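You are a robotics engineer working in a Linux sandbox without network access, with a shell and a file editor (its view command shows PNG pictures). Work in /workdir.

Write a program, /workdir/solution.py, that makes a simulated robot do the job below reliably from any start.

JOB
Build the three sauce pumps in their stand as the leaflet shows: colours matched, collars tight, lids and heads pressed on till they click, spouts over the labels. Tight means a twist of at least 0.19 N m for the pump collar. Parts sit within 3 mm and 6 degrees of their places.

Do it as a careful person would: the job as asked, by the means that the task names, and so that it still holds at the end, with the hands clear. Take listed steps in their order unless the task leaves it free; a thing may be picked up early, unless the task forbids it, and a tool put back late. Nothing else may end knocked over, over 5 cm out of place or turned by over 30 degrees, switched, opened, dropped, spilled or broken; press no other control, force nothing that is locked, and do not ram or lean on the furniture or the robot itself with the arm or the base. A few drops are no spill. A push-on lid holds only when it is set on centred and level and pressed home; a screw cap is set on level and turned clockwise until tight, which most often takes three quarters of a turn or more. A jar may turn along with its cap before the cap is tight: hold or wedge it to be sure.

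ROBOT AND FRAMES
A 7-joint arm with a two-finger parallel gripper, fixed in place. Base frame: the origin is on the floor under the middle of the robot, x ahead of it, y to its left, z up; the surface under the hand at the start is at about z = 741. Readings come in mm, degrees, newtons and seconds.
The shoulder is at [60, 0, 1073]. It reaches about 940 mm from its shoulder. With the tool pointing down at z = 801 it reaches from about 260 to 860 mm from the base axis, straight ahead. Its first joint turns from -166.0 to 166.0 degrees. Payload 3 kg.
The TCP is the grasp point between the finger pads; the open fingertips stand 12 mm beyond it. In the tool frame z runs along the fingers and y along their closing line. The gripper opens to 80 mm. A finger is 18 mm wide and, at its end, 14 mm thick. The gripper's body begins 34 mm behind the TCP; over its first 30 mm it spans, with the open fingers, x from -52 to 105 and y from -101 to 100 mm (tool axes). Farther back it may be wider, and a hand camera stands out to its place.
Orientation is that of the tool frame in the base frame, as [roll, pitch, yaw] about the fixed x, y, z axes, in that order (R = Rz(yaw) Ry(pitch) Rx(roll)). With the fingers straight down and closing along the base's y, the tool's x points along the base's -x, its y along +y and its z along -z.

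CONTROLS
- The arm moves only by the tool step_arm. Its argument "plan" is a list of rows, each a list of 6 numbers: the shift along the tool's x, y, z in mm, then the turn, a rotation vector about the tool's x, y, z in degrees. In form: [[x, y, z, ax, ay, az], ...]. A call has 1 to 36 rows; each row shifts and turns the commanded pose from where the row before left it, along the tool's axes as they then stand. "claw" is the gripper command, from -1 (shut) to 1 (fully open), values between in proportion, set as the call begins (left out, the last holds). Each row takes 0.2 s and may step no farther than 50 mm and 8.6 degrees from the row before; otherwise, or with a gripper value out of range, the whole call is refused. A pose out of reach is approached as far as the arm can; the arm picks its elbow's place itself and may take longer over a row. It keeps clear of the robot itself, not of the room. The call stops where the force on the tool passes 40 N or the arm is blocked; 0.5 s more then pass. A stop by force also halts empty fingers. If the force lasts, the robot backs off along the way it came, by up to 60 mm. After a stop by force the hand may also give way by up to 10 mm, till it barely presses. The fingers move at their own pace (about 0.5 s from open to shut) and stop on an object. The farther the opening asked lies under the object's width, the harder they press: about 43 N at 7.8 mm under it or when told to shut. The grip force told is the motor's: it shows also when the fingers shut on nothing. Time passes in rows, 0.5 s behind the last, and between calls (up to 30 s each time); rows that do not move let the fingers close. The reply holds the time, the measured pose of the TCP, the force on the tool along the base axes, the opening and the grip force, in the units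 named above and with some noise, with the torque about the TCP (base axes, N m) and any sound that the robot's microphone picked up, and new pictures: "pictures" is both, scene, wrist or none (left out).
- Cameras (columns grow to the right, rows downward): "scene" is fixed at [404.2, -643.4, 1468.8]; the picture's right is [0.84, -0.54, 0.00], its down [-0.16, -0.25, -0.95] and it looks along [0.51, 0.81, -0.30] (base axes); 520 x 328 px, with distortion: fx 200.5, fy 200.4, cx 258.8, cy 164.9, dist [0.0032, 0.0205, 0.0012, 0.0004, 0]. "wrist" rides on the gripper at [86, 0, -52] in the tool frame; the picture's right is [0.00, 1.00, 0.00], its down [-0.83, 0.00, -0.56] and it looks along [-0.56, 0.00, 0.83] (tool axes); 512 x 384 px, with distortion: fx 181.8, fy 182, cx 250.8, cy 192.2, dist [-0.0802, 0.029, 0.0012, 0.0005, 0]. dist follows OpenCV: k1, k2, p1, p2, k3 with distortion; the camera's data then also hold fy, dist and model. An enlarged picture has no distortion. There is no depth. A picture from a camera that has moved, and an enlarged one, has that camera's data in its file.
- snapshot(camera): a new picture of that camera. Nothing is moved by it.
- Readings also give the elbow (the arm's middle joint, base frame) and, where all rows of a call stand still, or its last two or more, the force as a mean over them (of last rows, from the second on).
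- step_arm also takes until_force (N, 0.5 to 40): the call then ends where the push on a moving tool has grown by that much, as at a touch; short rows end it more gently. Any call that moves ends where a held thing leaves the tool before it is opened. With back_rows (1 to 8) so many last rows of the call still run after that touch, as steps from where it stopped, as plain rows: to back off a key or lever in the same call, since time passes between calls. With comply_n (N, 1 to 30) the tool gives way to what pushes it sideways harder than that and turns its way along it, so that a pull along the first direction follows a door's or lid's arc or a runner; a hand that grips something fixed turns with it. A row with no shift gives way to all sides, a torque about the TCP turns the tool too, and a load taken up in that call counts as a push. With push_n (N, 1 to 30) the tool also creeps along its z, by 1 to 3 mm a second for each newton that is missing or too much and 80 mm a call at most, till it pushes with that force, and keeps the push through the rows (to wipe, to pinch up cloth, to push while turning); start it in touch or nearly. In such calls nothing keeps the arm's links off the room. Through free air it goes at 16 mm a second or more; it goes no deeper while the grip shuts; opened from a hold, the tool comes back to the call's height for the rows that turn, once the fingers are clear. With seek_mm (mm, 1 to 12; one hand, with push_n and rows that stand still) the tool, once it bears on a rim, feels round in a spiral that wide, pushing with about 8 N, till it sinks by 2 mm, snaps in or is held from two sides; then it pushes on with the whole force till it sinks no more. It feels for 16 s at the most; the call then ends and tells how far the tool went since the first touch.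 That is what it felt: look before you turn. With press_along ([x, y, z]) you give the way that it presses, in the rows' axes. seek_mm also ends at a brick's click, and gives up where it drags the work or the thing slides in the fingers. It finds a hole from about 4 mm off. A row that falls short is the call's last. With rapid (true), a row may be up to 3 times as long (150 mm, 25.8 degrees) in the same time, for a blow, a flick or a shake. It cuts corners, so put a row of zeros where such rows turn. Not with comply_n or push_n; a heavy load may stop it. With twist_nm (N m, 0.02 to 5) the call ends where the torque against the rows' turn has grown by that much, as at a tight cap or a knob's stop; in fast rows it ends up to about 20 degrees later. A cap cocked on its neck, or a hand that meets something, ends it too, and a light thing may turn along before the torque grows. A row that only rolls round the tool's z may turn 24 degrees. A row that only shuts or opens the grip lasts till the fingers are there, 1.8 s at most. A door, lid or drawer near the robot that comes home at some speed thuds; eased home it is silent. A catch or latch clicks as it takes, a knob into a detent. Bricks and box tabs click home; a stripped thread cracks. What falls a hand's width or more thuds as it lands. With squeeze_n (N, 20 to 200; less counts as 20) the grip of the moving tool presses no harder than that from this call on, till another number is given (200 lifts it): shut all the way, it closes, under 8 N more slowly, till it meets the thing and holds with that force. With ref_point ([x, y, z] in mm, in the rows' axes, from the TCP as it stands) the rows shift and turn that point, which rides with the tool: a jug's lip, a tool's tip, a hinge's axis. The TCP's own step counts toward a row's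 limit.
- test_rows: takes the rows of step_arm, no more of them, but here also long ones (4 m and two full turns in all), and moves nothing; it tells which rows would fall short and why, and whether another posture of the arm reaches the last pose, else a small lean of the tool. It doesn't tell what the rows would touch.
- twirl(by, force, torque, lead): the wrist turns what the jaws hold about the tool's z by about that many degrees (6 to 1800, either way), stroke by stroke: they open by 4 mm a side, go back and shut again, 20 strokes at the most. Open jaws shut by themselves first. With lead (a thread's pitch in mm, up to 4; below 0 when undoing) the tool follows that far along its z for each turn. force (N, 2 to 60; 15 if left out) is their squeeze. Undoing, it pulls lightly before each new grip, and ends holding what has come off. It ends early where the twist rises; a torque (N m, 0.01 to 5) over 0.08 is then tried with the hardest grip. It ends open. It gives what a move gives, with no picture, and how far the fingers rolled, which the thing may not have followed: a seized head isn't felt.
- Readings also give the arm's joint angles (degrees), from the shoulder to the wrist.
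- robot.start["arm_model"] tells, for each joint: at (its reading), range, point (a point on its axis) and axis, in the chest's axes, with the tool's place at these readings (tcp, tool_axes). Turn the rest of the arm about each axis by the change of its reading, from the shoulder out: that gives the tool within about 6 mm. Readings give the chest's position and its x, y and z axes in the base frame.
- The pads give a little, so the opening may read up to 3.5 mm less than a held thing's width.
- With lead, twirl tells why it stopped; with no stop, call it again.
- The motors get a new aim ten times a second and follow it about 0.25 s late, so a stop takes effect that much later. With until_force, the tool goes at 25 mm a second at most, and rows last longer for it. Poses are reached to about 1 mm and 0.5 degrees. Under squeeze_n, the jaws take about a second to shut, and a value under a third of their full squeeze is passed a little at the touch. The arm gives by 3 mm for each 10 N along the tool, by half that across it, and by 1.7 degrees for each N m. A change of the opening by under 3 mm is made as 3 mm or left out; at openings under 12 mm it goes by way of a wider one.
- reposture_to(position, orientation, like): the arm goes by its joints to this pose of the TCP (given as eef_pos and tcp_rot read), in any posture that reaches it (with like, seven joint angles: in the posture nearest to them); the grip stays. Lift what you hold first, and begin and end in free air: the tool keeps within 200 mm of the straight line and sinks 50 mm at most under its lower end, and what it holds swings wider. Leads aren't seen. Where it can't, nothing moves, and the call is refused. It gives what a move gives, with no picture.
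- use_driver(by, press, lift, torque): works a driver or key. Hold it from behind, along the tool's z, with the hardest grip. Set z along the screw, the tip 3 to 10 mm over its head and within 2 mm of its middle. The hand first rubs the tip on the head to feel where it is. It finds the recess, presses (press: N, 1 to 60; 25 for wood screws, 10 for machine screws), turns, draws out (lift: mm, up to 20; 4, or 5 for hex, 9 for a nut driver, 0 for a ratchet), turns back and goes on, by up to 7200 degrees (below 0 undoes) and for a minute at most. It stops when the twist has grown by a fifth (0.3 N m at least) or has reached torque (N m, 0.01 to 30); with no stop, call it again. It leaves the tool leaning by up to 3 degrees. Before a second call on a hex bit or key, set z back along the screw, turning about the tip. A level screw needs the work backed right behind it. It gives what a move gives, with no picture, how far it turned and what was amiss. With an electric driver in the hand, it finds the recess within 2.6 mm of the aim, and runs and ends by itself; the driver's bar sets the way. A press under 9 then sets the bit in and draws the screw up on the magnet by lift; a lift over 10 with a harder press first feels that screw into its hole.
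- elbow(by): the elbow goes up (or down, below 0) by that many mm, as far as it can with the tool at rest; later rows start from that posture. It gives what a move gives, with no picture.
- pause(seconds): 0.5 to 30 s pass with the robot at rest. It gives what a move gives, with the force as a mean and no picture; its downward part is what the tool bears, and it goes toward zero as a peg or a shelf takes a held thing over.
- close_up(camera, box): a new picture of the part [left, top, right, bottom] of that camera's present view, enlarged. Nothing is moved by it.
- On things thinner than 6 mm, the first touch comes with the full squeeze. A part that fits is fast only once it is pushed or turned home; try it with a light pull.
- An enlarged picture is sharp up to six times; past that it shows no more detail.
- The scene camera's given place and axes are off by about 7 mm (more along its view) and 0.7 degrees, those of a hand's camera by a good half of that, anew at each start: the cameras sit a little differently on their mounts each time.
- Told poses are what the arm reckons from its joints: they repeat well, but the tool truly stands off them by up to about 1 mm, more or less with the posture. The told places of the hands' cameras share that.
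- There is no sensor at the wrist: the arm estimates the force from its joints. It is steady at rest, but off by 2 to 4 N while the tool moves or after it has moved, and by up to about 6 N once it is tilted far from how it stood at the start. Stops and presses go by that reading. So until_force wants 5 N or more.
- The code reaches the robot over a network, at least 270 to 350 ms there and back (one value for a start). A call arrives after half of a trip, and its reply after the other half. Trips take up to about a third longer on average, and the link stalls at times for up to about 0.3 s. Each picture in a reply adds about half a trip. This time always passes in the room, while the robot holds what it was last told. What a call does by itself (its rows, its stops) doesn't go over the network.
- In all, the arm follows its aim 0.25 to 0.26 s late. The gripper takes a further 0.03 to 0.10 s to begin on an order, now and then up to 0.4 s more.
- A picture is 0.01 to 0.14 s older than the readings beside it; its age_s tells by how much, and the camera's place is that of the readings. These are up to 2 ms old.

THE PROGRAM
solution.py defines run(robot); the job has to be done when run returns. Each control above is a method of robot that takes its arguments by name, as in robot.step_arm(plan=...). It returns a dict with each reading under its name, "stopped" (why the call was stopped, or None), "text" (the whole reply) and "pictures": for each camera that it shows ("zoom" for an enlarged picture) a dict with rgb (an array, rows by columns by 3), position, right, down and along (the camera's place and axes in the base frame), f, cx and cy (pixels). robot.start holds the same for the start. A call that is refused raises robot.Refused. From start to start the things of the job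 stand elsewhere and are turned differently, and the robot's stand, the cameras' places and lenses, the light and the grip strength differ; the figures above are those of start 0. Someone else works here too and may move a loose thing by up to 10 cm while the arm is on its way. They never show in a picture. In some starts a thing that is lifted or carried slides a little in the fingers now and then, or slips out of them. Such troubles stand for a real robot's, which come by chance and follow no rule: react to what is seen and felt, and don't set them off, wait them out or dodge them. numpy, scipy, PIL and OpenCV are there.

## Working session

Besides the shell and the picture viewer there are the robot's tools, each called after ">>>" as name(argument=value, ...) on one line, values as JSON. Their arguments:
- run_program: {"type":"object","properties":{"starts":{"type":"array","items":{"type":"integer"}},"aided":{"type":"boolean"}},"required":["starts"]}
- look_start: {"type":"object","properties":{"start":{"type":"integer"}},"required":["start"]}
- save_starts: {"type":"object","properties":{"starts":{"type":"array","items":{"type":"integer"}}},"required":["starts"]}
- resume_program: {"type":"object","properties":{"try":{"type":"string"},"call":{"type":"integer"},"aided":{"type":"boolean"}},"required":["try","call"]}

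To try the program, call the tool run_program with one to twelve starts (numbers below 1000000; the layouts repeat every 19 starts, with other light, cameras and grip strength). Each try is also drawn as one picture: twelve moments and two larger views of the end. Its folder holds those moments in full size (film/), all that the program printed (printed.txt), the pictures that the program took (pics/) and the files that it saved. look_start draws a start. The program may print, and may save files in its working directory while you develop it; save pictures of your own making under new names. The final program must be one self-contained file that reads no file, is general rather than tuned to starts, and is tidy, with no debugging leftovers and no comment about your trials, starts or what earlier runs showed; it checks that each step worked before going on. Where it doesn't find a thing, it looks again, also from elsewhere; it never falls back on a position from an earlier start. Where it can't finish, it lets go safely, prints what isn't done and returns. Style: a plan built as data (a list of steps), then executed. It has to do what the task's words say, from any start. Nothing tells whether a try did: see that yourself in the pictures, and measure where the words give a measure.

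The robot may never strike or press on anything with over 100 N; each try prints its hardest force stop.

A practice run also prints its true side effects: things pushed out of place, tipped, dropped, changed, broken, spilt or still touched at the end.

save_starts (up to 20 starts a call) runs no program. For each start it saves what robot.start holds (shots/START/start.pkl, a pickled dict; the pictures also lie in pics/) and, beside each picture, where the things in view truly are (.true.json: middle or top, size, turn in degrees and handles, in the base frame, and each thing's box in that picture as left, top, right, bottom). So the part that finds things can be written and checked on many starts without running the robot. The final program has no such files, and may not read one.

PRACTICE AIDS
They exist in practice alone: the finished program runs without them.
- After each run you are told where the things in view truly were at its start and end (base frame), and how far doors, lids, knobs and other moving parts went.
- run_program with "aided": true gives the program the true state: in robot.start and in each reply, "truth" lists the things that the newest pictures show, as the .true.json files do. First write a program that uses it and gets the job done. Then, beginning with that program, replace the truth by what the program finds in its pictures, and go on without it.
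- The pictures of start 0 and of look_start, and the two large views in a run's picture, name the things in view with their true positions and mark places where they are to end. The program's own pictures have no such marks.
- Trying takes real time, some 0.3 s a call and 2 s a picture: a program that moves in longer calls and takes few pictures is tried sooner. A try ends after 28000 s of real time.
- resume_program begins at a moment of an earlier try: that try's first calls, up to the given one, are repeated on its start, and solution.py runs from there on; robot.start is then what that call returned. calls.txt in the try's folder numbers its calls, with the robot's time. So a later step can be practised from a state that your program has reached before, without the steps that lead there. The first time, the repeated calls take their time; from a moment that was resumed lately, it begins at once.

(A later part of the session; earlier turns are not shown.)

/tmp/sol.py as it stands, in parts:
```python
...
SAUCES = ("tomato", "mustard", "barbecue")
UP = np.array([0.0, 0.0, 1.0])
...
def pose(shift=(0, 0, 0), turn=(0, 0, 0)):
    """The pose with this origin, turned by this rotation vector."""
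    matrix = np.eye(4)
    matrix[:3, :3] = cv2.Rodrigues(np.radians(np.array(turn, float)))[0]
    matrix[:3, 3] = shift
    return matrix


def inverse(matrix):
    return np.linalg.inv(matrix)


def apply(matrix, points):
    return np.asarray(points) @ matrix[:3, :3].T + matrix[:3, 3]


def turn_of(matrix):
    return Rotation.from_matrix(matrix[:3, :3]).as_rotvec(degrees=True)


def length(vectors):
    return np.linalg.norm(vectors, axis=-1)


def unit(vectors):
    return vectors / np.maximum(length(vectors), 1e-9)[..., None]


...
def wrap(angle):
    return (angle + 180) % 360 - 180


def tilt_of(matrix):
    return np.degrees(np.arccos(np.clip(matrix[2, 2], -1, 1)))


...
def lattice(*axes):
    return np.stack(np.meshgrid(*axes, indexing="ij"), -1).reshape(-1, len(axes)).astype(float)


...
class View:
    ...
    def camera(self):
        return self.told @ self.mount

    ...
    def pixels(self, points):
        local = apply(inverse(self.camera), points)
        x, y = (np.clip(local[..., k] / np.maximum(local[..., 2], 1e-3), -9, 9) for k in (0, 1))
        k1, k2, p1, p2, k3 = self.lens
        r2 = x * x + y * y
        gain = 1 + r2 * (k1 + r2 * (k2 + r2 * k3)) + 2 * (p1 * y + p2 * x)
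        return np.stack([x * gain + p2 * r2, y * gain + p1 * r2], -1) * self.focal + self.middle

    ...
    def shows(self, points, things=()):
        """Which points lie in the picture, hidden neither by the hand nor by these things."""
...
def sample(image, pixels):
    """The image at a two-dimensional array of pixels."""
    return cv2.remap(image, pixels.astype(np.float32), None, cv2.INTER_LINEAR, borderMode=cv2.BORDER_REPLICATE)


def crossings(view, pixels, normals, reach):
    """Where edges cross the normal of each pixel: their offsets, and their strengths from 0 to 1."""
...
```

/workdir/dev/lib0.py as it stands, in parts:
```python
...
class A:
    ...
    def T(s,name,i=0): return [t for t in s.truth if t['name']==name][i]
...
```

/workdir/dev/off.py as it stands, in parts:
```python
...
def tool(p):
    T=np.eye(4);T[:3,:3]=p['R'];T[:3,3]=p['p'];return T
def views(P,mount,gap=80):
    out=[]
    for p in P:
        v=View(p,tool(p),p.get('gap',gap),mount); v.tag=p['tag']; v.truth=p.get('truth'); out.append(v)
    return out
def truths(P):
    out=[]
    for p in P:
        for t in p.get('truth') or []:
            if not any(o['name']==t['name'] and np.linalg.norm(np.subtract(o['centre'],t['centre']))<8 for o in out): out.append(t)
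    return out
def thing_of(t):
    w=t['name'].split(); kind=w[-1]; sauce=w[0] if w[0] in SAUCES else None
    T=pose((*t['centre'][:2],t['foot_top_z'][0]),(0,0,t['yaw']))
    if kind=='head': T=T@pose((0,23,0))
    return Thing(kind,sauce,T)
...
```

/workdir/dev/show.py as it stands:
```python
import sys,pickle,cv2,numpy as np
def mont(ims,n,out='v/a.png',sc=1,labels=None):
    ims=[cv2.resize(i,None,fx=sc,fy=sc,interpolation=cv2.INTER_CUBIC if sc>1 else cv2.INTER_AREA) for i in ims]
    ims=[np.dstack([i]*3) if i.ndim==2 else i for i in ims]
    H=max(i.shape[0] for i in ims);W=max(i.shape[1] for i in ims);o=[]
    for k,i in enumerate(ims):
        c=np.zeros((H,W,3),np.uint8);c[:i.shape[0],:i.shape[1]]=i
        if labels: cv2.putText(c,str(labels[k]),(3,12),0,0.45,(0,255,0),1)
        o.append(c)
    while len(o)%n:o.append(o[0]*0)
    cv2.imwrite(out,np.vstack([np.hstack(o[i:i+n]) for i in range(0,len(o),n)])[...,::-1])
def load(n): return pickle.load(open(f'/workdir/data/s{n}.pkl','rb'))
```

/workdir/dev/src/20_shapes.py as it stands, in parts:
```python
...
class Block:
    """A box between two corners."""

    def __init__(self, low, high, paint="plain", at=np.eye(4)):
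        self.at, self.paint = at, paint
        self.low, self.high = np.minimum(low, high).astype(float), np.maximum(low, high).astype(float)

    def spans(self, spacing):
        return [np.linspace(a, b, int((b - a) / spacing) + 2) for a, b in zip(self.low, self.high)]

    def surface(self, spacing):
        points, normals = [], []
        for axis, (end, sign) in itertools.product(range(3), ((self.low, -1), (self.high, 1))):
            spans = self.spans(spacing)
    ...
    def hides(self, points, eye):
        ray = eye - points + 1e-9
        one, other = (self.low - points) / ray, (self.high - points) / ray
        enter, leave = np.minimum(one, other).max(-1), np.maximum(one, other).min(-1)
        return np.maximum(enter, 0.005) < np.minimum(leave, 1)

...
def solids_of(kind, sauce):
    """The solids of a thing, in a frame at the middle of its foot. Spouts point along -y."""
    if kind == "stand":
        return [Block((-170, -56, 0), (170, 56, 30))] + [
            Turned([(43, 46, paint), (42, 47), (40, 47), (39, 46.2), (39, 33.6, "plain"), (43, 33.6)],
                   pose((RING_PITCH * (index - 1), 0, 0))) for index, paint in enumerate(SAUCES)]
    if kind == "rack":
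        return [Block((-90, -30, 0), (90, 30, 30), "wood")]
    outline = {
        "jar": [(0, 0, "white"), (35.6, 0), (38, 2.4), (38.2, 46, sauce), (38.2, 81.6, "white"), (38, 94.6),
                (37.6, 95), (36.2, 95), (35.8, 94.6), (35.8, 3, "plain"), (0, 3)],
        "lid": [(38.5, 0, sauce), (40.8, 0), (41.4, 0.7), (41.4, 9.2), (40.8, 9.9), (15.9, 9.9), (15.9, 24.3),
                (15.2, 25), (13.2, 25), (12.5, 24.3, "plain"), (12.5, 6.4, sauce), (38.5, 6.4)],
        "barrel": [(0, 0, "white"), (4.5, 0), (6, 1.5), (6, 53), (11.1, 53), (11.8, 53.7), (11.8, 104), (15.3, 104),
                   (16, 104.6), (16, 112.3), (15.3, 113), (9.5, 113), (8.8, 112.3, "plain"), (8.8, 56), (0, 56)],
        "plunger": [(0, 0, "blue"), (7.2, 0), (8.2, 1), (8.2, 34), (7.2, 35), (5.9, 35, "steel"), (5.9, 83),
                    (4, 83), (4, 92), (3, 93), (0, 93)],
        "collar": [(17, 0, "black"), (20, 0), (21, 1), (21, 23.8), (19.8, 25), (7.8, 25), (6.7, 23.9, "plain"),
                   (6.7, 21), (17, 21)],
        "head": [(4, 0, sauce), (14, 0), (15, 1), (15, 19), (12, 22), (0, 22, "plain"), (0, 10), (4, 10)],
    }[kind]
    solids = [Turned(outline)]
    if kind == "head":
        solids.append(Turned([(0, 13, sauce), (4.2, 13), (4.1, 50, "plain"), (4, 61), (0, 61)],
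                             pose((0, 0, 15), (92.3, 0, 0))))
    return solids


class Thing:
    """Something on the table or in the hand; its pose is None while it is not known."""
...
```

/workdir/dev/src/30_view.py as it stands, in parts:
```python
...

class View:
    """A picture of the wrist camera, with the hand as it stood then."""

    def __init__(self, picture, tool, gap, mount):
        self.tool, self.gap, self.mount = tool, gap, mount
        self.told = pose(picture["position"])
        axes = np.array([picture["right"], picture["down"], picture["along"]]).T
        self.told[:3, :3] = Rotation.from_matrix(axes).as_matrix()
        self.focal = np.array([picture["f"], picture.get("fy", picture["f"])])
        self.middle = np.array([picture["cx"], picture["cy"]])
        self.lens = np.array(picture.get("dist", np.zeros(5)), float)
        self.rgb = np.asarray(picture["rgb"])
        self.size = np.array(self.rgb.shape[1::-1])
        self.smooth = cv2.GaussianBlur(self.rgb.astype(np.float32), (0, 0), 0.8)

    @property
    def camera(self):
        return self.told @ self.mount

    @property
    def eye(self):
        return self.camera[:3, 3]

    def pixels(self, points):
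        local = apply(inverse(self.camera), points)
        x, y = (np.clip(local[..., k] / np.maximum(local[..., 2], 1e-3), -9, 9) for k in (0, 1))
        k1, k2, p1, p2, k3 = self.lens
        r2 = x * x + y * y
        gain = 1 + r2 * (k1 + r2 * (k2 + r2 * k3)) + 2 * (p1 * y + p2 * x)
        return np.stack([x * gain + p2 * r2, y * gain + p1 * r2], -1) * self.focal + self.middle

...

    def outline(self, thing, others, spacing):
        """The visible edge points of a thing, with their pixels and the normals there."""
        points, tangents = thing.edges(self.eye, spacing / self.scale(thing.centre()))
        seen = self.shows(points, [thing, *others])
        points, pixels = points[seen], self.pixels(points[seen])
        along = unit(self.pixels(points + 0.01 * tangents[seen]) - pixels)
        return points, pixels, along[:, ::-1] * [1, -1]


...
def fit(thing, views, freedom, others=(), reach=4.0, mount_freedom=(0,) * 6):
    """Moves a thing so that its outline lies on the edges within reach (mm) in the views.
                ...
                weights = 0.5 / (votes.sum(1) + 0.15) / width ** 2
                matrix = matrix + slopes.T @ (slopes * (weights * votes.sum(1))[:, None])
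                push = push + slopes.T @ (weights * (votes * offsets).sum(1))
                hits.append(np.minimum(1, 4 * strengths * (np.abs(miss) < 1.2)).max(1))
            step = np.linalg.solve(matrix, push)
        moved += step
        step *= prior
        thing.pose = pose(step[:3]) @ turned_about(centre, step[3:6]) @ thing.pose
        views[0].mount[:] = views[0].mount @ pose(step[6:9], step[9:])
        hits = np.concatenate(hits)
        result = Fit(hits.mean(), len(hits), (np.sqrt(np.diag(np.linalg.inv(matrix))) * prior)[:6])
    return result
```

```bash
cd /workdir && cat > dev/t6.py <<'E'
from off import *
from scipy.optimize import differential_evolution
cal=pickle.load(open('data/cal.pkl','rb'))
ims=[]
for n,(x0,y0,a0) in {0:(0,122,-3),3:(-17,188,5),4:(15,218,-2),10:(92,147,15),17:(-5,215,0)}.items():
    P=load(n); V=[v for v in views(P,cal[n][0].copy()) if v.tag in('wide','calwide')]
    S=cal[n][1]
    if S[:3,1]@S[:3,3]<0: S=S@pose(turn=(0,0,180))
    G=[np.minimum(40,np.sqrt((cv2.Sobel(v.smooth,-1,1,0)**2+cv2.Sobel(v.smooth,-1,0,1)**2).sum(2))/4) for v in V]
    t=np.linspace(0,1,25)
    def pts(q):
        x,y,a,w,h,tl=q; F=S@pose((x,y,0),(0,0,a))@pose(turn=(tl,0,0))
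        return apply(F,np.concatenate([np.c_[(t-.5)*w,0*t+e*h,0*t] for e in(0,1)]+[np.c_[0*t+e*w,t*h,0*t] for e in(-.5,.5)]))
    def cost(q):
        p=pts(q); s=np.zeros(100);c=np.zeros(100)
        for v,g in zip(V,G):
            m=v.shows(p); s+=m*sample(g,v.pixels(p)[None])[0]; c+=m
        return -(s/(c+.1)).mean()
    r=differential_evolution(cost,[(x0-12,x0+12),(y0-12,y0+12),(a0-3,a0+3),(405,435),(250,480),(40,90)],maxiter=25,popsize=10,seed=1)
    print(n,r.x,r.fun,flush=True)
    for v in (V[6],V[-2]):
        im=v.rgb.copy()
        for u in v.pixels(pts(r.x)): cv2.circle(im,tuple(np.clip(u,-99,999).astype(int).tolist()),1,(0,255,0),-1)
        ims.append(im)
mont(ims[:6],3)
E
python3 dev/t6.py
```

```text
0 [ -7.75 123.13  -3.35 423.32 251.89  61.  ] -25.413248188861292
3 [-14.97 187.16   6.17 423.03 261.02  60.98] -29.950947809479256
4 [ 19.39 217.26  -1.56 420.03 253.73  61.78] -28.059765342289676
10 [ 94.41 145.03  15.47 419.9  258.65  60.67] -32.07859514564657
17 [ -3.54 215.04   0.72 422.03 261.25  60.86] -29.768298666213653
```

View /workdir/v/a.png

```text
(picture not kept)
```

```bash
cd /workdir && python3 - <<'E'
p='dev/src/20_shapes.py'; s=open(p).read()
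s=s.replace('''    if kind == "rack":
        return [Block((-90, -30, 0), (90, 30, 30), "wood")]
''','''    if kind == "rack":
        return [Block((-90, -30, 0), (90, 30, 30), "wood")]
    if kind == "leaflet":
        return [Block((-211, 0, -3), (211, 400, 0), "white", pose(turn=(61, 0, 0)))]
''')
s=s.replace('''[Block((-170, -56, 0), (170, 56, 30))]''','''[Block((-170, -56, 0), (170, 56, 45), solid=False)]''')
s=s.replace('''    """A box between two corners."""

    def __init__(self, low, high, paint="plain", at=np.eye(4)):
        self.at, self.paint = at, paint
''','''    """A box between two corners; one that is not solid hides nothing."""

    def __init__(self, low, high, paint="plain", at=np.eye(4), solid=True):
        self.at, self.paint, self.solid = at, paint, solid
''')
s=s.replace("        return np.maximum(enter, 0.005) < np.minimum(leave, 1)","        return self.solid & (np.maximum(enter, 0.005) < np.minimum(leave, 1))")
open(p,'w').write(s)
p='dev/src/30_view.py'; s=open(p).read()
s=s.replace('''class View:
''','''# Ranges of hue, saturation and brightness, with the table top taken as a grey of brightness 1.
PAINTS = {
    "tomato": ((-15, 7), (0.3, 1), (0.35, 9)),
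    "mustard": ((39, 65), (0.38, 1), (0.6, 9)),
    "barbecue": ((8, 28), (0.2, 1), (0.15, 1.5)),
    "wood": ((26, 42), (0.3, 0.85), (0.45, 9)),
    "blue": ((190, 270), (0.14, 1), (0.25, 9)),
    "white": ((-90, 270), (0, 0.27), (1.2, 9)),
    "black": ((-90, 270), (0, 0.4), (0, 0.74)),
    "table": ((-90, 270), (0, 0.12), (0.65, 1.3)),
}


class Lens:
    """What all pictures of a run share: the camera's error on its mount and the table's colour."""

    def __init__(self):
        self.mount, self.grey = np.eye(4), None


class View:
''')
s=s.replace('''    def __init__(self, picture, tool, gap, mount):
        self.tool, self.gap, self.mount = tool, gap, mount
''','''    def __init__(self, picture, tool, gap, lens):
        self.tool, self.gap, self.lens = tool, gap, lens
''')
s=s.replace('self.lens = np.array(picture.get','self.distortion = np.array(picture.get').replace('k3 = self.lens','k3 = self.distortion').replace('self.told @ self.mount','self.told @ self.lens.mount')
s=s.replace("views[0].mount[:] = views[0].mount @ pose","views[0].lens.mount = views[0].lens.mount @ pose")
s=s.replace('''(0, 0), 0.8)

''','''(0, 0), 0.8)
        if lens.grey is None:
            colours = self.smooth[:self.size[1] * 3 // 5].reshape(-1, 3)
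            top = colours.max(1)
            dull = colours[(colours.min(1) > 0.68 * top) & (top > 45) & (top < 165)]
            lens.grey = np.median(dull if len(dull) else colours, 0)
        hsv = cv2.cvtColor(self.smooth / lens.grey.astype(np.float32), cv2.COLOR_RGB2HSV)
        hsv[..., 0] = wrap(hsv[..., 0] - 90) + 90
        self.paints = sum(cv2.inRange(hsv, *zip(*ranges)) & (1 << bit) for bit, ranges in enumerate(PAINTS.values()))

''')
s=s.replace('''    def outline(self''','''    def painted(self, points, paints):
        """Whether the picture shows these paints at these points."""
        bits = np.array([1 << list(PAINTS).index(paint) for paint in paints], np.uint8)
        pixels = np.clip(np.rint(self.pixels(points)), 0, self.size - 1).astype(int)
        return (self.paints[pixels[..., 1], pixels[..., 0]] & bits) > 0

    def outline(self''')
open(p,'w').write(s)
p='dev/off.py'; s=open(p).read()
s=s.replace('''    out=[]
    for p in P:
        v=View(p,tool(p),p.get('gap',gap),mount)''','''    out=[]; L=Lens(); L.mount=mount
    for p in P:
        v=View(p,tool(p),p.get('gap',gap),L)''')
open(p,'w').write(s)
E
cat > dev/src/40_search.py <<'E'
# ---------------------------------------------------------------- searching

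def likeness(thing, views, turn, places, budget, core=False):
    """How well the colours suit the thing, turned so, at each of these places: its paints on its
    faces and not just beside them. With core, only what turning about the vertical leaves alike."""
    points, normals = thing.points @ turn[:3, :3].T + turn[:3, 3], thing.normals @ turn[:3, :3].T
    usable = np.isin(thing.paints, list(PAINTS)) & (normals[:, 2] > -0.3)
    usable &= ((thing.points - thing.middle * [0, 0, 1]) * thing.normals).sum(1) > -4
    if core:
        out = length(points[:, :2])
        usable &= out < {"head": 16, "rack": 28}.get(thing.kind, 45 if tilt_of(turn) % 180 < 1 else 12)
    chosen = np.random.default_rng(0).permutation(np.flatnonzero(usable))[:budget]
    points, normals, paints = points[chosen], normals[chosen], thing.paints[chosen]
    total, weight = np.zeros(len(places)), np.full(len(places), 0.1)
    for view in views:
        centres = places + points.mean(0)
        sight = unit(view.eye - centres)
        seen = view.shows(centres) & (sight[:, 2] > 0.5)
        facing, spots = sight[seen] @ normals.T, places[seen, None] + points
        front, rim = np.clip(facing - 0.1, 0, 1), np.abs(facing) < 0.4
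        inside = (front * view.painted(spots, paints)).sum(1) / (front.sum(1) + 1e-6)
        beside = (rim * view.painted(spots + 6 * normals, paints)).sum(1) / (rim.sum(1) + 1e-6)
        trust = sight[seen, 2] ** 2 * np.minimum(1, 10 * front.mean(1))
        total[seen] += trust * (inside - 0.7 * beside)
        weight[seen] += trust
    return total / weight


def peaks(places, scores, apart, count):
    """The indices of the best places that lie at least so far apart."""
    left, best = np.flatnonzero(scores > 0.15), []
    while len(left) and len(best) < count:
        best.append(left[np.argmax(scores[left])])
        left = left[length((places[left] - places[best[-1]])[:, :2]) >= apart]
    return best


def coloured(thing, views, others):
    """The share of a thing's visible faces that show its paints, and how many points were seen."""
    points, normals = apply(thing.pose, thing.points), thing.normals @ thing.pose[:3, :3].T
    known, hits = np.isin(thing.paints, list(PAINTS)), []
    known[np.arange(len(known)) % (1 + len(known) // 500) > 0] = False
    for view in views:
        seen = known & ((unit(view.eye - points) * normals).sum(1) > 0.2)
        seen[seen] = view.shows(points[seen], [thing, *others])
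        hits.extend(view.painted(points[seen], thing.paints[seen]))
    return (np.mean(hits) if hits else 0.0), len(hits)


def best_views(thing, views, count=3):
    centre = thing.centre()
    return sorted((view for view in views if view.shows(centre[None])[0]),
                  key=lambda view: length(view.eye - centre))[:count]


def search(thing, views, places, rest, others, freedom, count=5):
    """The poses at which the thing may rest in this way at one of the places, as (quality, pose)."""
    for budget, keep in ((8, 3000), (48, 400)):
        scores = likeness(thing, views, rest, places, budget, core=True)
        order = np.argsort(-scores)[:keep]
        places, scores = places[order], scores[order]
    angles = np.zeros(len(places))
    if freedom[5]:
        turns = np.arange(0, 360, min(10, 400 / thing.radius))
        table = np.array([likeness(thing, views, pose(turn=angle * UP) @ rest, places, 64) for angle in turns])
        angles, scores = turns[table.argmax(0)], table.max(0)
    before, found = thing.pose, []
    for index in peaks(places, scores, 25, count):
        thing.pose = pose(places[index], angles[index] * UP) @ rest
        near = best_views(thing, views)
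        result = fit(thing, near, freedom, others, reach=7)
        found.append((result.support * min(1, result.count / 30) * coloured(thing, near, others)[0], thing.pose))
    thing.pose = before
    return sorted(found, key=lambda entry: -entry[0])


E
cat > dev/t7.py <<'E'
from off import *
import time
cal=pickle.load(open('data/cal.pkl','rb'))
for n in map(int,sys.argv[1:]):
    P=load(n); T=truths(P); P=[p for p in P if p['tag'] in('start','wide')]; V=views(P,cal[n][0].copy()); TH=[thing_of(t) for t in T]
    S=cal[n][1]; known=[Thing('stand',None,S)]; Z=S[2,3]
    if S[:3,1]@S[:3,3]<0: S=S@pose(turn=(0,0,180))
    pl=apply(S,lattice(np.arange(-680,620,5),np.arange(-340,300,5),[0])); t0=time.time(); out=f'{n} {V[0].lens.grey.round()} '
    for kind,sauces,k in (('rack',[None],2),('jar',SAUCES,1),('lid',SAUCES,1),('barrel',[None],3),('plunger',[None],3),('collar',[None],3),('head',SAUCES,1)):
        out+=f'\n   {kind}:' if kind in('barrel',) else f' {kind}:'
        for s in sauces:
            th=Thing(kind,s); r=search(th,V,pl+UP*6*(kind=='plunger'),np.eye(4),known,(5,5,0,0,0,8*(kind in('rack','head'))),count=k+4)
            used=[]
            for q,p in r:
                if any(length((p-u)[:3,3])<(100 if kind=='rack' else 15) for u in used): continue
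                used.append(p); tr=[length((t.pose-p)[:2,3])+(abs(turn_of(inverse(p)@t.pose)[2])/2 if kind=='head' else 0) for t in TH if t.kind==kind and t.sauce==s]
                if len(used)<=k: known.append(Thing(kind,s,p)); out+=' %.2f'%q+('' if tr and min(tr)<3 else '?' if not tr else '!%d'%min(tr))
                elif len(used)==k+1: out+='(%.2f)'%q
    print(out,'%.0fs'%(time.time()-t0),flush=True)
E
(python3 dev/t7.py 0 1 2 3 4 5 6 7 8 > /tmp/o1 2>&1 & python3 dev/t7.py 9 10 11 12 13 14 15 16 17 18 > /tmp/o2 2>&1; wait; cat /tmp/o1 /tmp/o2)
```

```text
0 [81. 82. 79.]  rack: 0.82? 0.62? jar: 0.68(0.22) 0.05!321(0.05) 0.23!546(0.11) lid: 0.76(0.17) 0.69(0.15) 0.80?(0.20)
   barrel: 0.92 0.92 0.71(0.29) plunger: 0.35 0.34 0.33 collar: 0.97 0.96!143 0.87(0.10) head: 0.68(0.29) 0.93(0.34) 0.73?(0.45) 8s
1 [92. 87. 82.]  rack: 0.87? 0.78? jar: 0.70(0.22) 0.62(0.23) 0.25!584(0.04) lid: 0.63(0.17) 0.69(0.14) 0.82?(0.34)
   barrel: 0.94 0.87 0.20!392(0.17) plunger: 0.20 collar: 0.94 0.86!78 0.81(0.24) head: 0.82(0.30) 0.76(0.44) 0.64?(0.46) 8s
2 [97. 89. 90.]  rack: 0.63? 0.56? jar: 0.74(0.62) 0.62!283(0.26) 0.74(0.29) lid: 0.79(0.13) 0.74(0.11) 0.79?(0.20)
   barrel: 0.94 0.86 0.28!511(0.26) plunger: 0.31 0.31 0.26 collar: 0.99 0.88 0.86!121(0.24) head: 0.81(0.26) 0.79(0.33) 0.82?(0.47) 8s
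3 [110. 116. 118.]  rack: 0.88? 0.81? jar: 0.21!628(0.10) 0.19!449(0.10) 0.27!416(0.24) lid: 0.75(0.12) 0.76(0.11) 0.83?(0.30)
   barrel: 0.66 0.61 0.55!3(0.44) plunger: 0.65 0.61 0.50 collar: 0.97!102 0.38!14 0.27!13(0.22) head: 0.81(0.26) 0.82(0.25) 0.77?(0.46) 8s
4 [88. 85. 88.]  rack: 0.65? 0.55? jar: 0.25!665(0.04) 0.27!551(0.04) 0.25!585(0.04) lid: 0.76(0.11) 0.74(0.17) 0.83?(0.34)
   barrel: 0.80 0.76 0.74(0.19) plunger: 0.73 0.45 0.39 collar: 0.99 0.98!123 0.27!218(0.19) head: 0.67(0.28) 0.74(0.33) 0.74?(0.46) 8s
5 [112. 109. 105.]  rack: 0.76? 0.38? jar: 0.52(0.21) 0.27!443(0.24) 0.28!459(0.26) lid: 0.70(0.15) 0.70(0.17) 0.82?(0.24)
   barrel: 0.85 0.80 0.79(0.34) plunger: 0.61 0.46 0.43 collar: 0.79!233 0.38!12 0.35!14(0.33) head: 0.58(0.28) 0.80!3(0.50) 0.56?(0.53) 8s
6 [90. 93. 94.]  rack: 0.85? 0.82? jar: 0.68(0.23) 0.71(0.26) 0.27!433(0.11) lid: 0.76(0.14) 0.70(0.10) 0.87?(0.23)
   barrel: 0.95 0.86 0.77(0.18) plunger: 0.54 0.51 0.40 collar: 0.98 0.94!118 0.36!12(0.23) head: 0.75(0.38) 0.78(0.34) 0.84?(0.44) 8s
7 [89. 84. 85.]  rack: 0.81? 0.65? jar: 0.22!356(0.21) 0.75(0.22) 0.20!414(0.09) lid: 0.75(0.16) 0.68(0.17) 0.73?(0.28)
   barrel: 0.83 0.77 0.68(0.26) plunger: 0.30 0.19 0.18 collar: 0.98 0.97 0.95!125(0.21) head: 0.69(0.29) 0.80(0.43) 0.73?(0.35) 8s
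8 [95. 94. 99.]  rack: 0.94? 0.85? jar: 0.27!698(0.17) 0.45!630(0.17) 0.45!542(0.17) lid: 0.76(0.12) 0.71(0.17) 0.74?(0.29)
   barrel: 0.85 0.82 0.82(0.12) plunger: 0.28 0.18 collar: 0.99 0.98!183 0.81(0.22) head: 0.81(0.40) 0.70(0.43) 0.68?(0.41) 8s
9 [ 96.  95. 100.]  rack: 0.89? 0.77? jar: 0.28!319(0.25) 0.27!543(0.15) 0.29!207(0.26) lid: 0.78(0.12) 0.70(0.13) 0.84?(0.29)
   barrel: 0.90 0.84 0.74(0.32) plunger: 0.68 0.62 0.47(0.00) collar: 0.96 0.90!270 0.76(0.13) head: 0.84(0.28) 0.74(0.44) 0.73?(0.40) 8s
10 [102. 101. 103.]  rack: 0.83? 0.60? jar: 0.33!721(0.27) 0.38!556(0.28) 0.30!512(0.26) lid: 0.83(0.09) 0.71(0.09) 0.85?(0.27)
   barrel: 0.83 0.81 0.80(0.18) plunger: 0.64 0.16!6 0.00!17 collar: 0.98!160 0.36!14 0.26!14(0.22) head: 0.80(0.37) 0.88(0.33) 0.82?(0.42) 8s
11 [92. 92. 97.]  rack: 0.91? 0.88? jar: 0.70(0.25) 0.66(0.46) 0.65(0.27) lid: 0.78(0.16) 0.66(0.18) 0.78?(0.24)
   barrel: 0.93 0.89 0.83(0.37) plunger: 0.30 0.03!5 collar: 0.89 0.87 0.72!255(0.14) head: 0.64(0.42) 0.78(0.53) 0.82?(0.55) 8s
12 [94. 88. 83.]  rack: 0.91? 0.72? jar: 0.73(0.24) 0.71(0.52) 0.53!353(0.27) lid: 0.72(0.16) 0.67(0.18) 0.35?(0.26)
   barrel: 0.94 0.87 0.74(0.10) plunger: 0.29 0.28 collar: 0.95!90 0.78 0.60(0.14) head: 0.74(0.47) 0.86(0.38) 0.77?(0.47) 8s
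13 [117. 110. 109.]  rack: 0.78? 0.51? jar: 0.28!464(0.26) 0.28!394(0.25) 0.25!321(0.25) lid: 0.73(0.11) 0.70(0.17) 0.83?(0.28)
   barrel: 0.87 0.81 0.39!409(0.29) plunger: 0.52 0.48 0.28 collar: 0.98 0.76 0.74!85(0.27) head: 0.84(0.32) 0.82(0.54) 0.81?(0.46) 8s
14 [88. 87. 88.]  rack: 0.89? 0.28? jar: 0.27!572(0.27) 0.70(0.29) 0.80(0.27) lid: 0.77(0.18) 0.71(0.15) 0.21?(0.20)
   barrel: 0.93 0.88 0.84(0.15) plunger: 0.44 0.32 0.27 collar: 0.98 0.98 0.55!274(0.16) head: 0.76(0.45) 0.88(0.49) 0.72?(0.43) 8s
15 [100.  96.  92.]  rack: 0.71? 0.70? jar: 0.31!181(0.24) 0.33!318(0.25) 0.25!252(0.25) lid: 0.56(0.18) 0.49!3(0.15) 0.28?(0.23)
   barrel: 0.47!5 0.43!4 0.38!4(0.36) plunger: 0.35 0.27!4 0.00!5 collar: 0.72!89 0.58!3 0.56(0.25) head: 0.44!5(0.42) 0.38!136(0.37) 0.67?(0.35) 8s
16 [113. 112. 111.]  rack: 0.96? 0.69? jar: 0.25!552(0.19) 0.75(0.25) 0.70(0.26) lid: 0.78(0.17) 0.71(0.14) 0.80?(0.30)
   barrel: 0.95 0.86 0.84(0.21) plunger: 0.55 0.52 0.05!8 collar: 0.94 0.88!237 0.83(0.28) head: 0.83(0.36) 0.70(0.49) 0.78?(0.63) 8s
17 [87. 79. 71.]  rack: 0.91? 0.86? jar: 0.06!78(0.04) 0.66(0.06) 0.26!465(0.06) lid: 0.76(0.12) 0.67(0.16) 0.75?(0.23)
   barrel: 0.84 0.80 0.79(0.21) plunger: 0.48 0.12!173 0.09!241(0.00) collar: 0.82 0.25!3 0.21!142(0.21) head: 0.76(0.28) 0.86(0.42) 0.79?(0.43) 8s
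18 [104. 100.  99.]  rack: 0.86? 0.64? jar: 0.05!121(0.03) 0.22!420(0.08) 0.29!297(0.25) lid: 0.71(0.12) 0.66(0.16) 0.75?(0.30)
   barrel: 0.86 0.74 0.70(0.21) plunger: 0.26!3 0.25 collar: 0.93 0.86!229 0.33!14(0.26) head: 0.85(0.41) 0.72(0.37) 0.62?(0.39) 8s
```

```bash
cd /workdir && cat > dev/t8.py <<'E'
from off import *
cal=pickle.load(open('data/cal.pkl','rb'))
for n in range(19):
    P=load(n); P=[p for p in P if str(p['tag']).startswith(('ring','cal'))]; V=views(P,cal[n][0].copy()); out=f'{n:2d}'
    for tag in('ring','cal'):
        st=Thing('stand',None,cal[n][1].copy()); L=[]
        for v in V:
            if not v.tag.startswith(tag): continue
            pts,px,nr=v.outline(st,[],4); off,stg=crossings(v,px,nr,5)
            pull=np.stack([((v.pixels(pts+0.01*a)-px)*nr).sum(1)*100 for a in np.eye(3)],1); ax=v.camera[:3,:3]; d=px-v.middle; r2=((d/v.focal)**2).sum(1)
            J=np.c_[pull,np.radians(np.cross(pts-st.centre(),pull)),-pull@ax,-np.radians(np.cross(pts-v.eye,pull))@ax,d*nr*.01,nr*v.focal/182,(d*nr).sum(1)*r2*.01]
            L.append((J,off,stg))
        J,off,stg=map(np.concatenate,zip(*L))
        for free in ([0,1,2,5,6,7,8,9,10,11],list(range(17)))[tag=='cal':]:
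            x=np.zeros(len(free)); K=J[:,free]
            for w in np.geomspace(3,1,15):
                m=off-(K@x)[:,None]; vt=stg*np.exp(-.5*(m/w)**2); ww=1/(vt.sum(1)+.15)
                x=np.linalg.solve(K.T@(K*(ww*vt.sum(1))[:,None])+np.eye(len(free))*.1,K.T@(ww*(vt*off).sum(1)))
            out+=' | %.2f'%np.sqrt((vt*m*m*ww[:,None]).sum()/(vt.sum(1)*ww).sum())
        out+=f' tilt{x[3:5]} lens{x[12:]}' + (f' dm{x[6:9]}' if tag=='ring' else '')
    print(out)
E
python3 dev/t8.py
```

```text
 0 | 0.45 | 0.44 tilt[ 0.03 -0.04] lens[ 0.29  0.2  -0.   -0.17  0.21] dm[-0.07  0.15 -0.69] | 0.62 tilt[0.04 0.08] lens[-0.23 -0.5  -0.38 -0.06 -0.43]
 1 | 0.55 | 0.51 tilt[ 0.16 -0.11] lens[0.46 0.49 0.09 0.23 0.08] dm[-0.11 -0.2  -1.2 ] | 0.68 tilt[0.11 0.02] lens[-0.08 -0.33 -0.69  0.04 -0.22]
 2 | 0.45 | 0.42 tilt[ 0.04 -0.13] lens[0.57 0.58 0.02 0.25 0.29] dm[ 0.17  0.14 -1.61] | 0.62 tilt[ 0.08 -0.08] lens[ 0.08 -0.05 -0.32  0.04  0.05]
 3 | 0.52 | 0.48 tilt[ 0.1  -0.02] lens[ 0.21  0.19  0.02 -0.02  0.26] dm[-0.27  0.09 -0.67] | 0.61 tilt[ 0.1  -0.09] lens[-0.43 -0.46 -0.72 -0.96 -0.03]
 4 | 0.47 | 0.45 tilt[ 0.06 -0.12] lens[0.46 0.45 0.11 0.28 0.23] dm[ 0.19  0.19 -1.28] | 0.60 tilt[ 0.12 -0.18] lens[-0.03 -0.03 -0.22  0.59 -0.4 ]
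 5 | 0.58 | 0.56 tilt[ 0.04 -0.14] lens[ 0.34  0.45  0.04 -0.09  0.21] dm[ 0.19 -0.17 -0.98] | 0.57 tilt[ 0.07 -0.22] lens[ 0.16  0.21 -0.41 -0.53  0.  ]
 6 | 0.54 | 0.50 tilt[ 0.14 -0.16] lens[0.62 0.4  0.09 0.88 0.2 ] dm[ 0.03  0.7  -1.68] | 0.62 tilt[ 0.26 -0.18] lens[ 0.06 -0.17 -0.42  1.39 -0.59]
 7 | 0.61 | 0.57 tilt[0.09 0.1 ] lens[ 0.31  0.3   0.1  -0.06  0.24] dm[-0.3   0.08 -0.85] | 0.71 tilt[0.05 0.19] lens[-0.55 -0.88 -0.33 -0.3  -0.53]
 8 | 0.48 | 0.44 tilt[ 0.04 -0.09] lens[0.83 0.72 0.09 0.51 0.26] dm[ 0.13  0.39 -2.08] | 0.71 tilt[-0.06 -0.  ] lens[ 0.67  0.34 -0.03  1.95 -0.5 ]
 9 | 0.50 | 0.47 tilt[ 0.14 -0.13] lens[ 0.18  0.19  0.05 -0.73  0.26] dm[-0.09 -0.24 -0.45] | 0.61 tilt[ 0.2  -0.23] lens[-0.21 -0.41  0.23 -0.32 -0.12]
10 | 0.62 | 0.60 tilt[ 0.07 -0.07] lens[ 0.05  0.16  0.16 -0.26  0.18] dm[-0.02 -0.21 -0.32] | 0.57 tilt[0.11 0.05] lens[-0.34 -0.44 -0.68  0.64 -0.52]
11 | 0.58 | 0.51 tilt[0.11 0.08] lens[ 0.56  0.65  0.05 -0.14  0.16] dm[-0.31 -0.23 -1.37] | 0.61 tilt[0.05 0.11] lens[ 0.03 -0.17 -0.14 -0.26 -0.35]
12 | 0.50 | 0.49 tilt[ 0.06 -0.02] lens[ 0.19  0.24 -0.   -0.57  0.27] dm[-0.06 -0.12 -0.51] | 0.62 tilt[ 0.14 -0.1 ] lens[-0.47 -0.64 -0.66 -1.29 -0.28]
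13 | 0.52 | 0.49 tilt[ 0.   -0.04] lens[0.64 0.49 0.02 0.62 0.17] dm[ 0.03  0.45 -1.5 ] | 0.64 tilt[-0.09  0.12] lens[ 0.14 -0.18 -0.79 -0.33  0.22]
14 | 0.85 | 0.76 tilt[0.12 0.15] lens[ 0.94  0.59 -0.11  1.43  0.03] dm[-0.42  0.97 -2.14] | 0.65 tilt[0.14 0.03] lens[ 0.21 -0.04 -0.14  0.02 -0.52]
15 | 0.93 | 0.89 tilt[-0.17  0.13] lens[1.75 1.84 0.2  1.83 0.35] dm[ 0.3   0.26 -4.58] | 0.67 tilt[-0.12  0.03] lens[1.4  1.33 0.7  0.32 0.29]
16 | 0.58 | 0.55 tilt[ 0.17 -0.09] lens[0.37 0.22 0.1  0.53 0.06] dm[-0.11  0.33 -0.92] | 0.64 tilt[ 0.22 -0.13] lens[-0.26 -0.34  0.13 -0.23 -0.22]
17 | 0.71 | 0.64 tilt[-0.07 -0.2 ] lens[ 0.13  0.18  0.08 -0.01  0.29] dm[ 0.5   0.44 -0.48] | 0.62 tilt[ 0.05 -0.2 ] lens[ 0.01 -0.11 -0.04  1.29 -0.67]
18 | 0.62 | 0.60 tilt[0.05 0.  ] lens[ 0.27  0.37  0.02 -0.68  0.25] dm[-0.12 -0.32 -0.67] | 0.74 tilt[0.02 0.21] lens[-0.53 -0.89 -0.57 -0.18 -0.46]
```

```bash
cd /workdir && cat > dev/t9.py <<'E'
from off import *
cal=pickle.load(open('data/cal.pkl','rb'))
for n in (15,14,17,4):
    P=load(n); V=views(P,cal[n][0].copy()); T=truths(P); TH=[thing_of(t) for t in T]; print('==',n)
    R=[v for v in V if str(v.tag).startswith('ring')]; W=[v for v in V if v.tag=='tile']; o=''
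    for g in [W[i:i+4] for i in range(0,24,4)]+[R[i:i+3] for i in range(0,18,3)]:
        st=Thing('stand',None,cal[n][1].copy()); f=fit(st,g,(3,3,3,0,0,1),TH[1:],reach=3); o+=f' {(st.pose-TH[0].pose)[:3,3].round(1)}{f.support:.2f}'
    print(o); o=''
    for v in V:
        k=str(v.tag).split()[-1]
        if k in('jar','lid','barrel','collar'):
            th=min([t for t,tt in zip(TH,T) if tt['name']==v.tag],key=lambda t:length(v.pixels(t.centre())-[256,192])); T0=th.pose.copy()
            f=fit(th,[v],(3,3,0,0,0,0),reach=5); o+=f' {k}{T0[:2,3].astype(int)}{(th.pose-T0)[:2,3].round(1)}{f.support:.2f}'
    print(o)
E
python3 dev/t9.py; sed -n 1,14p runs/017_start15/printed.txt | cut -c1-150
```

```text
== 15
 [-5.9  5.4 -6.8]0.70 [-4.   3.  -2.8]0.93 [-2.5  5.9 -0.2]0.95 [0.7 4.5 1.1]0.92 [-1.6 -0.4 -0.9]1.00 [-4.4  1.3 -5.2]0.52 [-1.4 -0.8 -0.7]0.98 [-1.9  0.3 -0. ]0.99 [-1.6  0.2 -0.6]0.94 [-1.1  0.1 -0.5]0.99 [-1.8  0.4 -0.1]0.98 [-1.3  0.3  0.7]0.99
 collar[406 464][-4.7 -0.4]0.97 collar[470 326][-1.3  2.2]0.90 jar[396 844][-6.   2.2]0.98 barrel[309 549][0.  1.5]0.91 jar[270 699][-3.   0.7]0.96 barrel[126 723][-3.2 -2.7]0.98 barrel[298 611][-0.9  1. ]0.98 jar[569 628][-4.2  1.1]0.94 lid[665 173][-0.8  0.5]0.82 lid[692 318][-3.8  0.2]0.94
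== 14
 [-1.5  1.  -1.3]0.96 [-0.3  0.6 -1.8]0.95 [ 0.7  1.  -1.5]0.98 [0.1 0.8 0.3]0.99 [-0.2  0.  -0.4]0.97 [-0.9 -0.2  0.6]0.94 [-0.5  0.4 -0.4]0.98 [-0.2  0.6  0.4]0.98 [-0.4  0.2 -0.4]0.98 [-0.3  1.   0.1]0.99 [-0.2  0.3  0.2]0.97 [-0.4  0.5 -0.1]0.97
 barrel[135 415][-0.7 -0.5]0.91 jar[162 752][-1.8  0.3]1.00 barrel[122 608][-0.3 -0.4]0.97 jar[ 48 666][-1.5 -0.2]0.89 jar[296 628][-0.2  0.7]0.92 barrel[422 724][-1.   0.4]0.94 collar[609 533][-1.   0.5]0.90 collar[544 592][-1.5  1. ]0.89 lid[718  11][0.1 0.5]0.96 lid[715 270][-0.9  1. ]0.98
== 17
 [ 1.3  0.1 -0.8]0.96 [ 1.8  0.2 -1. ]0.94 [ 1.7  0.6 -1.1]0.97 [ 1.1 -0.5 -0.1]0.98 [ 1.5 -0.3 -0.9]0.96 [ 1.6 -0.6 -0.7]0.95 [ 1.3  0.  -0.3]0.97 [ 1.2  0.  -0.7]0.97 [ 1.1  0.3 -0.2]0.96 [ 1.4 -0.2 -0.6]0.98 [ 1.3 -0.1 -0.7]0.99 [ 1.2  0.  -0.1]0.95
 lid[383 342][ 0.9 -0.5]0.87 collar[370 453][1.3 0.3]0.93 barrel[273 391][ 0.6 -0.1]0.98 collar[ 84 394][1.  0.8]0.83 barrel[ 18 484][ 0.1 -0.2]0.97 jar[-138  788][0.3 0.5]0.99 barrel[-20 658][ 0.4 -0.4]0.97 jar[-10 764][1.4 0.5]0.95 jar[ 73 858][0.7 0.6]0.99 lid[540 554][ 1.8 -0.1]0.97
== 4
 [-0.9 -0.2 -0.4]0.98 [ 0.1  0.3 -0.7]0.97 [ 0.7  1.3 -0.7]0.98 [0.1 0.1 0.5]0.99 [ 0.4 -0.4 -0.5]0.87 [-0.3 -1.2  0.1]0.99 [ 0.  -0.  -0.1]0.97 [ 0.1 -0.2  0.1]0.99 [ 0. -0.  0.]0.99 [ 0.1 -0.1 -0.2]0.98 [-0.1 -0.1 -0.4]0.99 [ 0.  -0.  -0.1]0.97
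 lid[460 230][0.1 0.1]0.87 barrel[203 403][ 0.3 -0.6]0.96 collar[362 316][0.7 0.7]0.78 barrel[157 486][-0.4  0.2]0.97 barrel[  3 441][0.2 0.4]0.93 jar[ 10 686][ 0.1 -0.5]0.96 jar[103 584][0.4 0.2]0.94 jar[157 840][-0.4  0.8]0.99 collar[483 544][ 0.4 -0.1]0.77 lid[561 308][0.7 0.1]0.96
```

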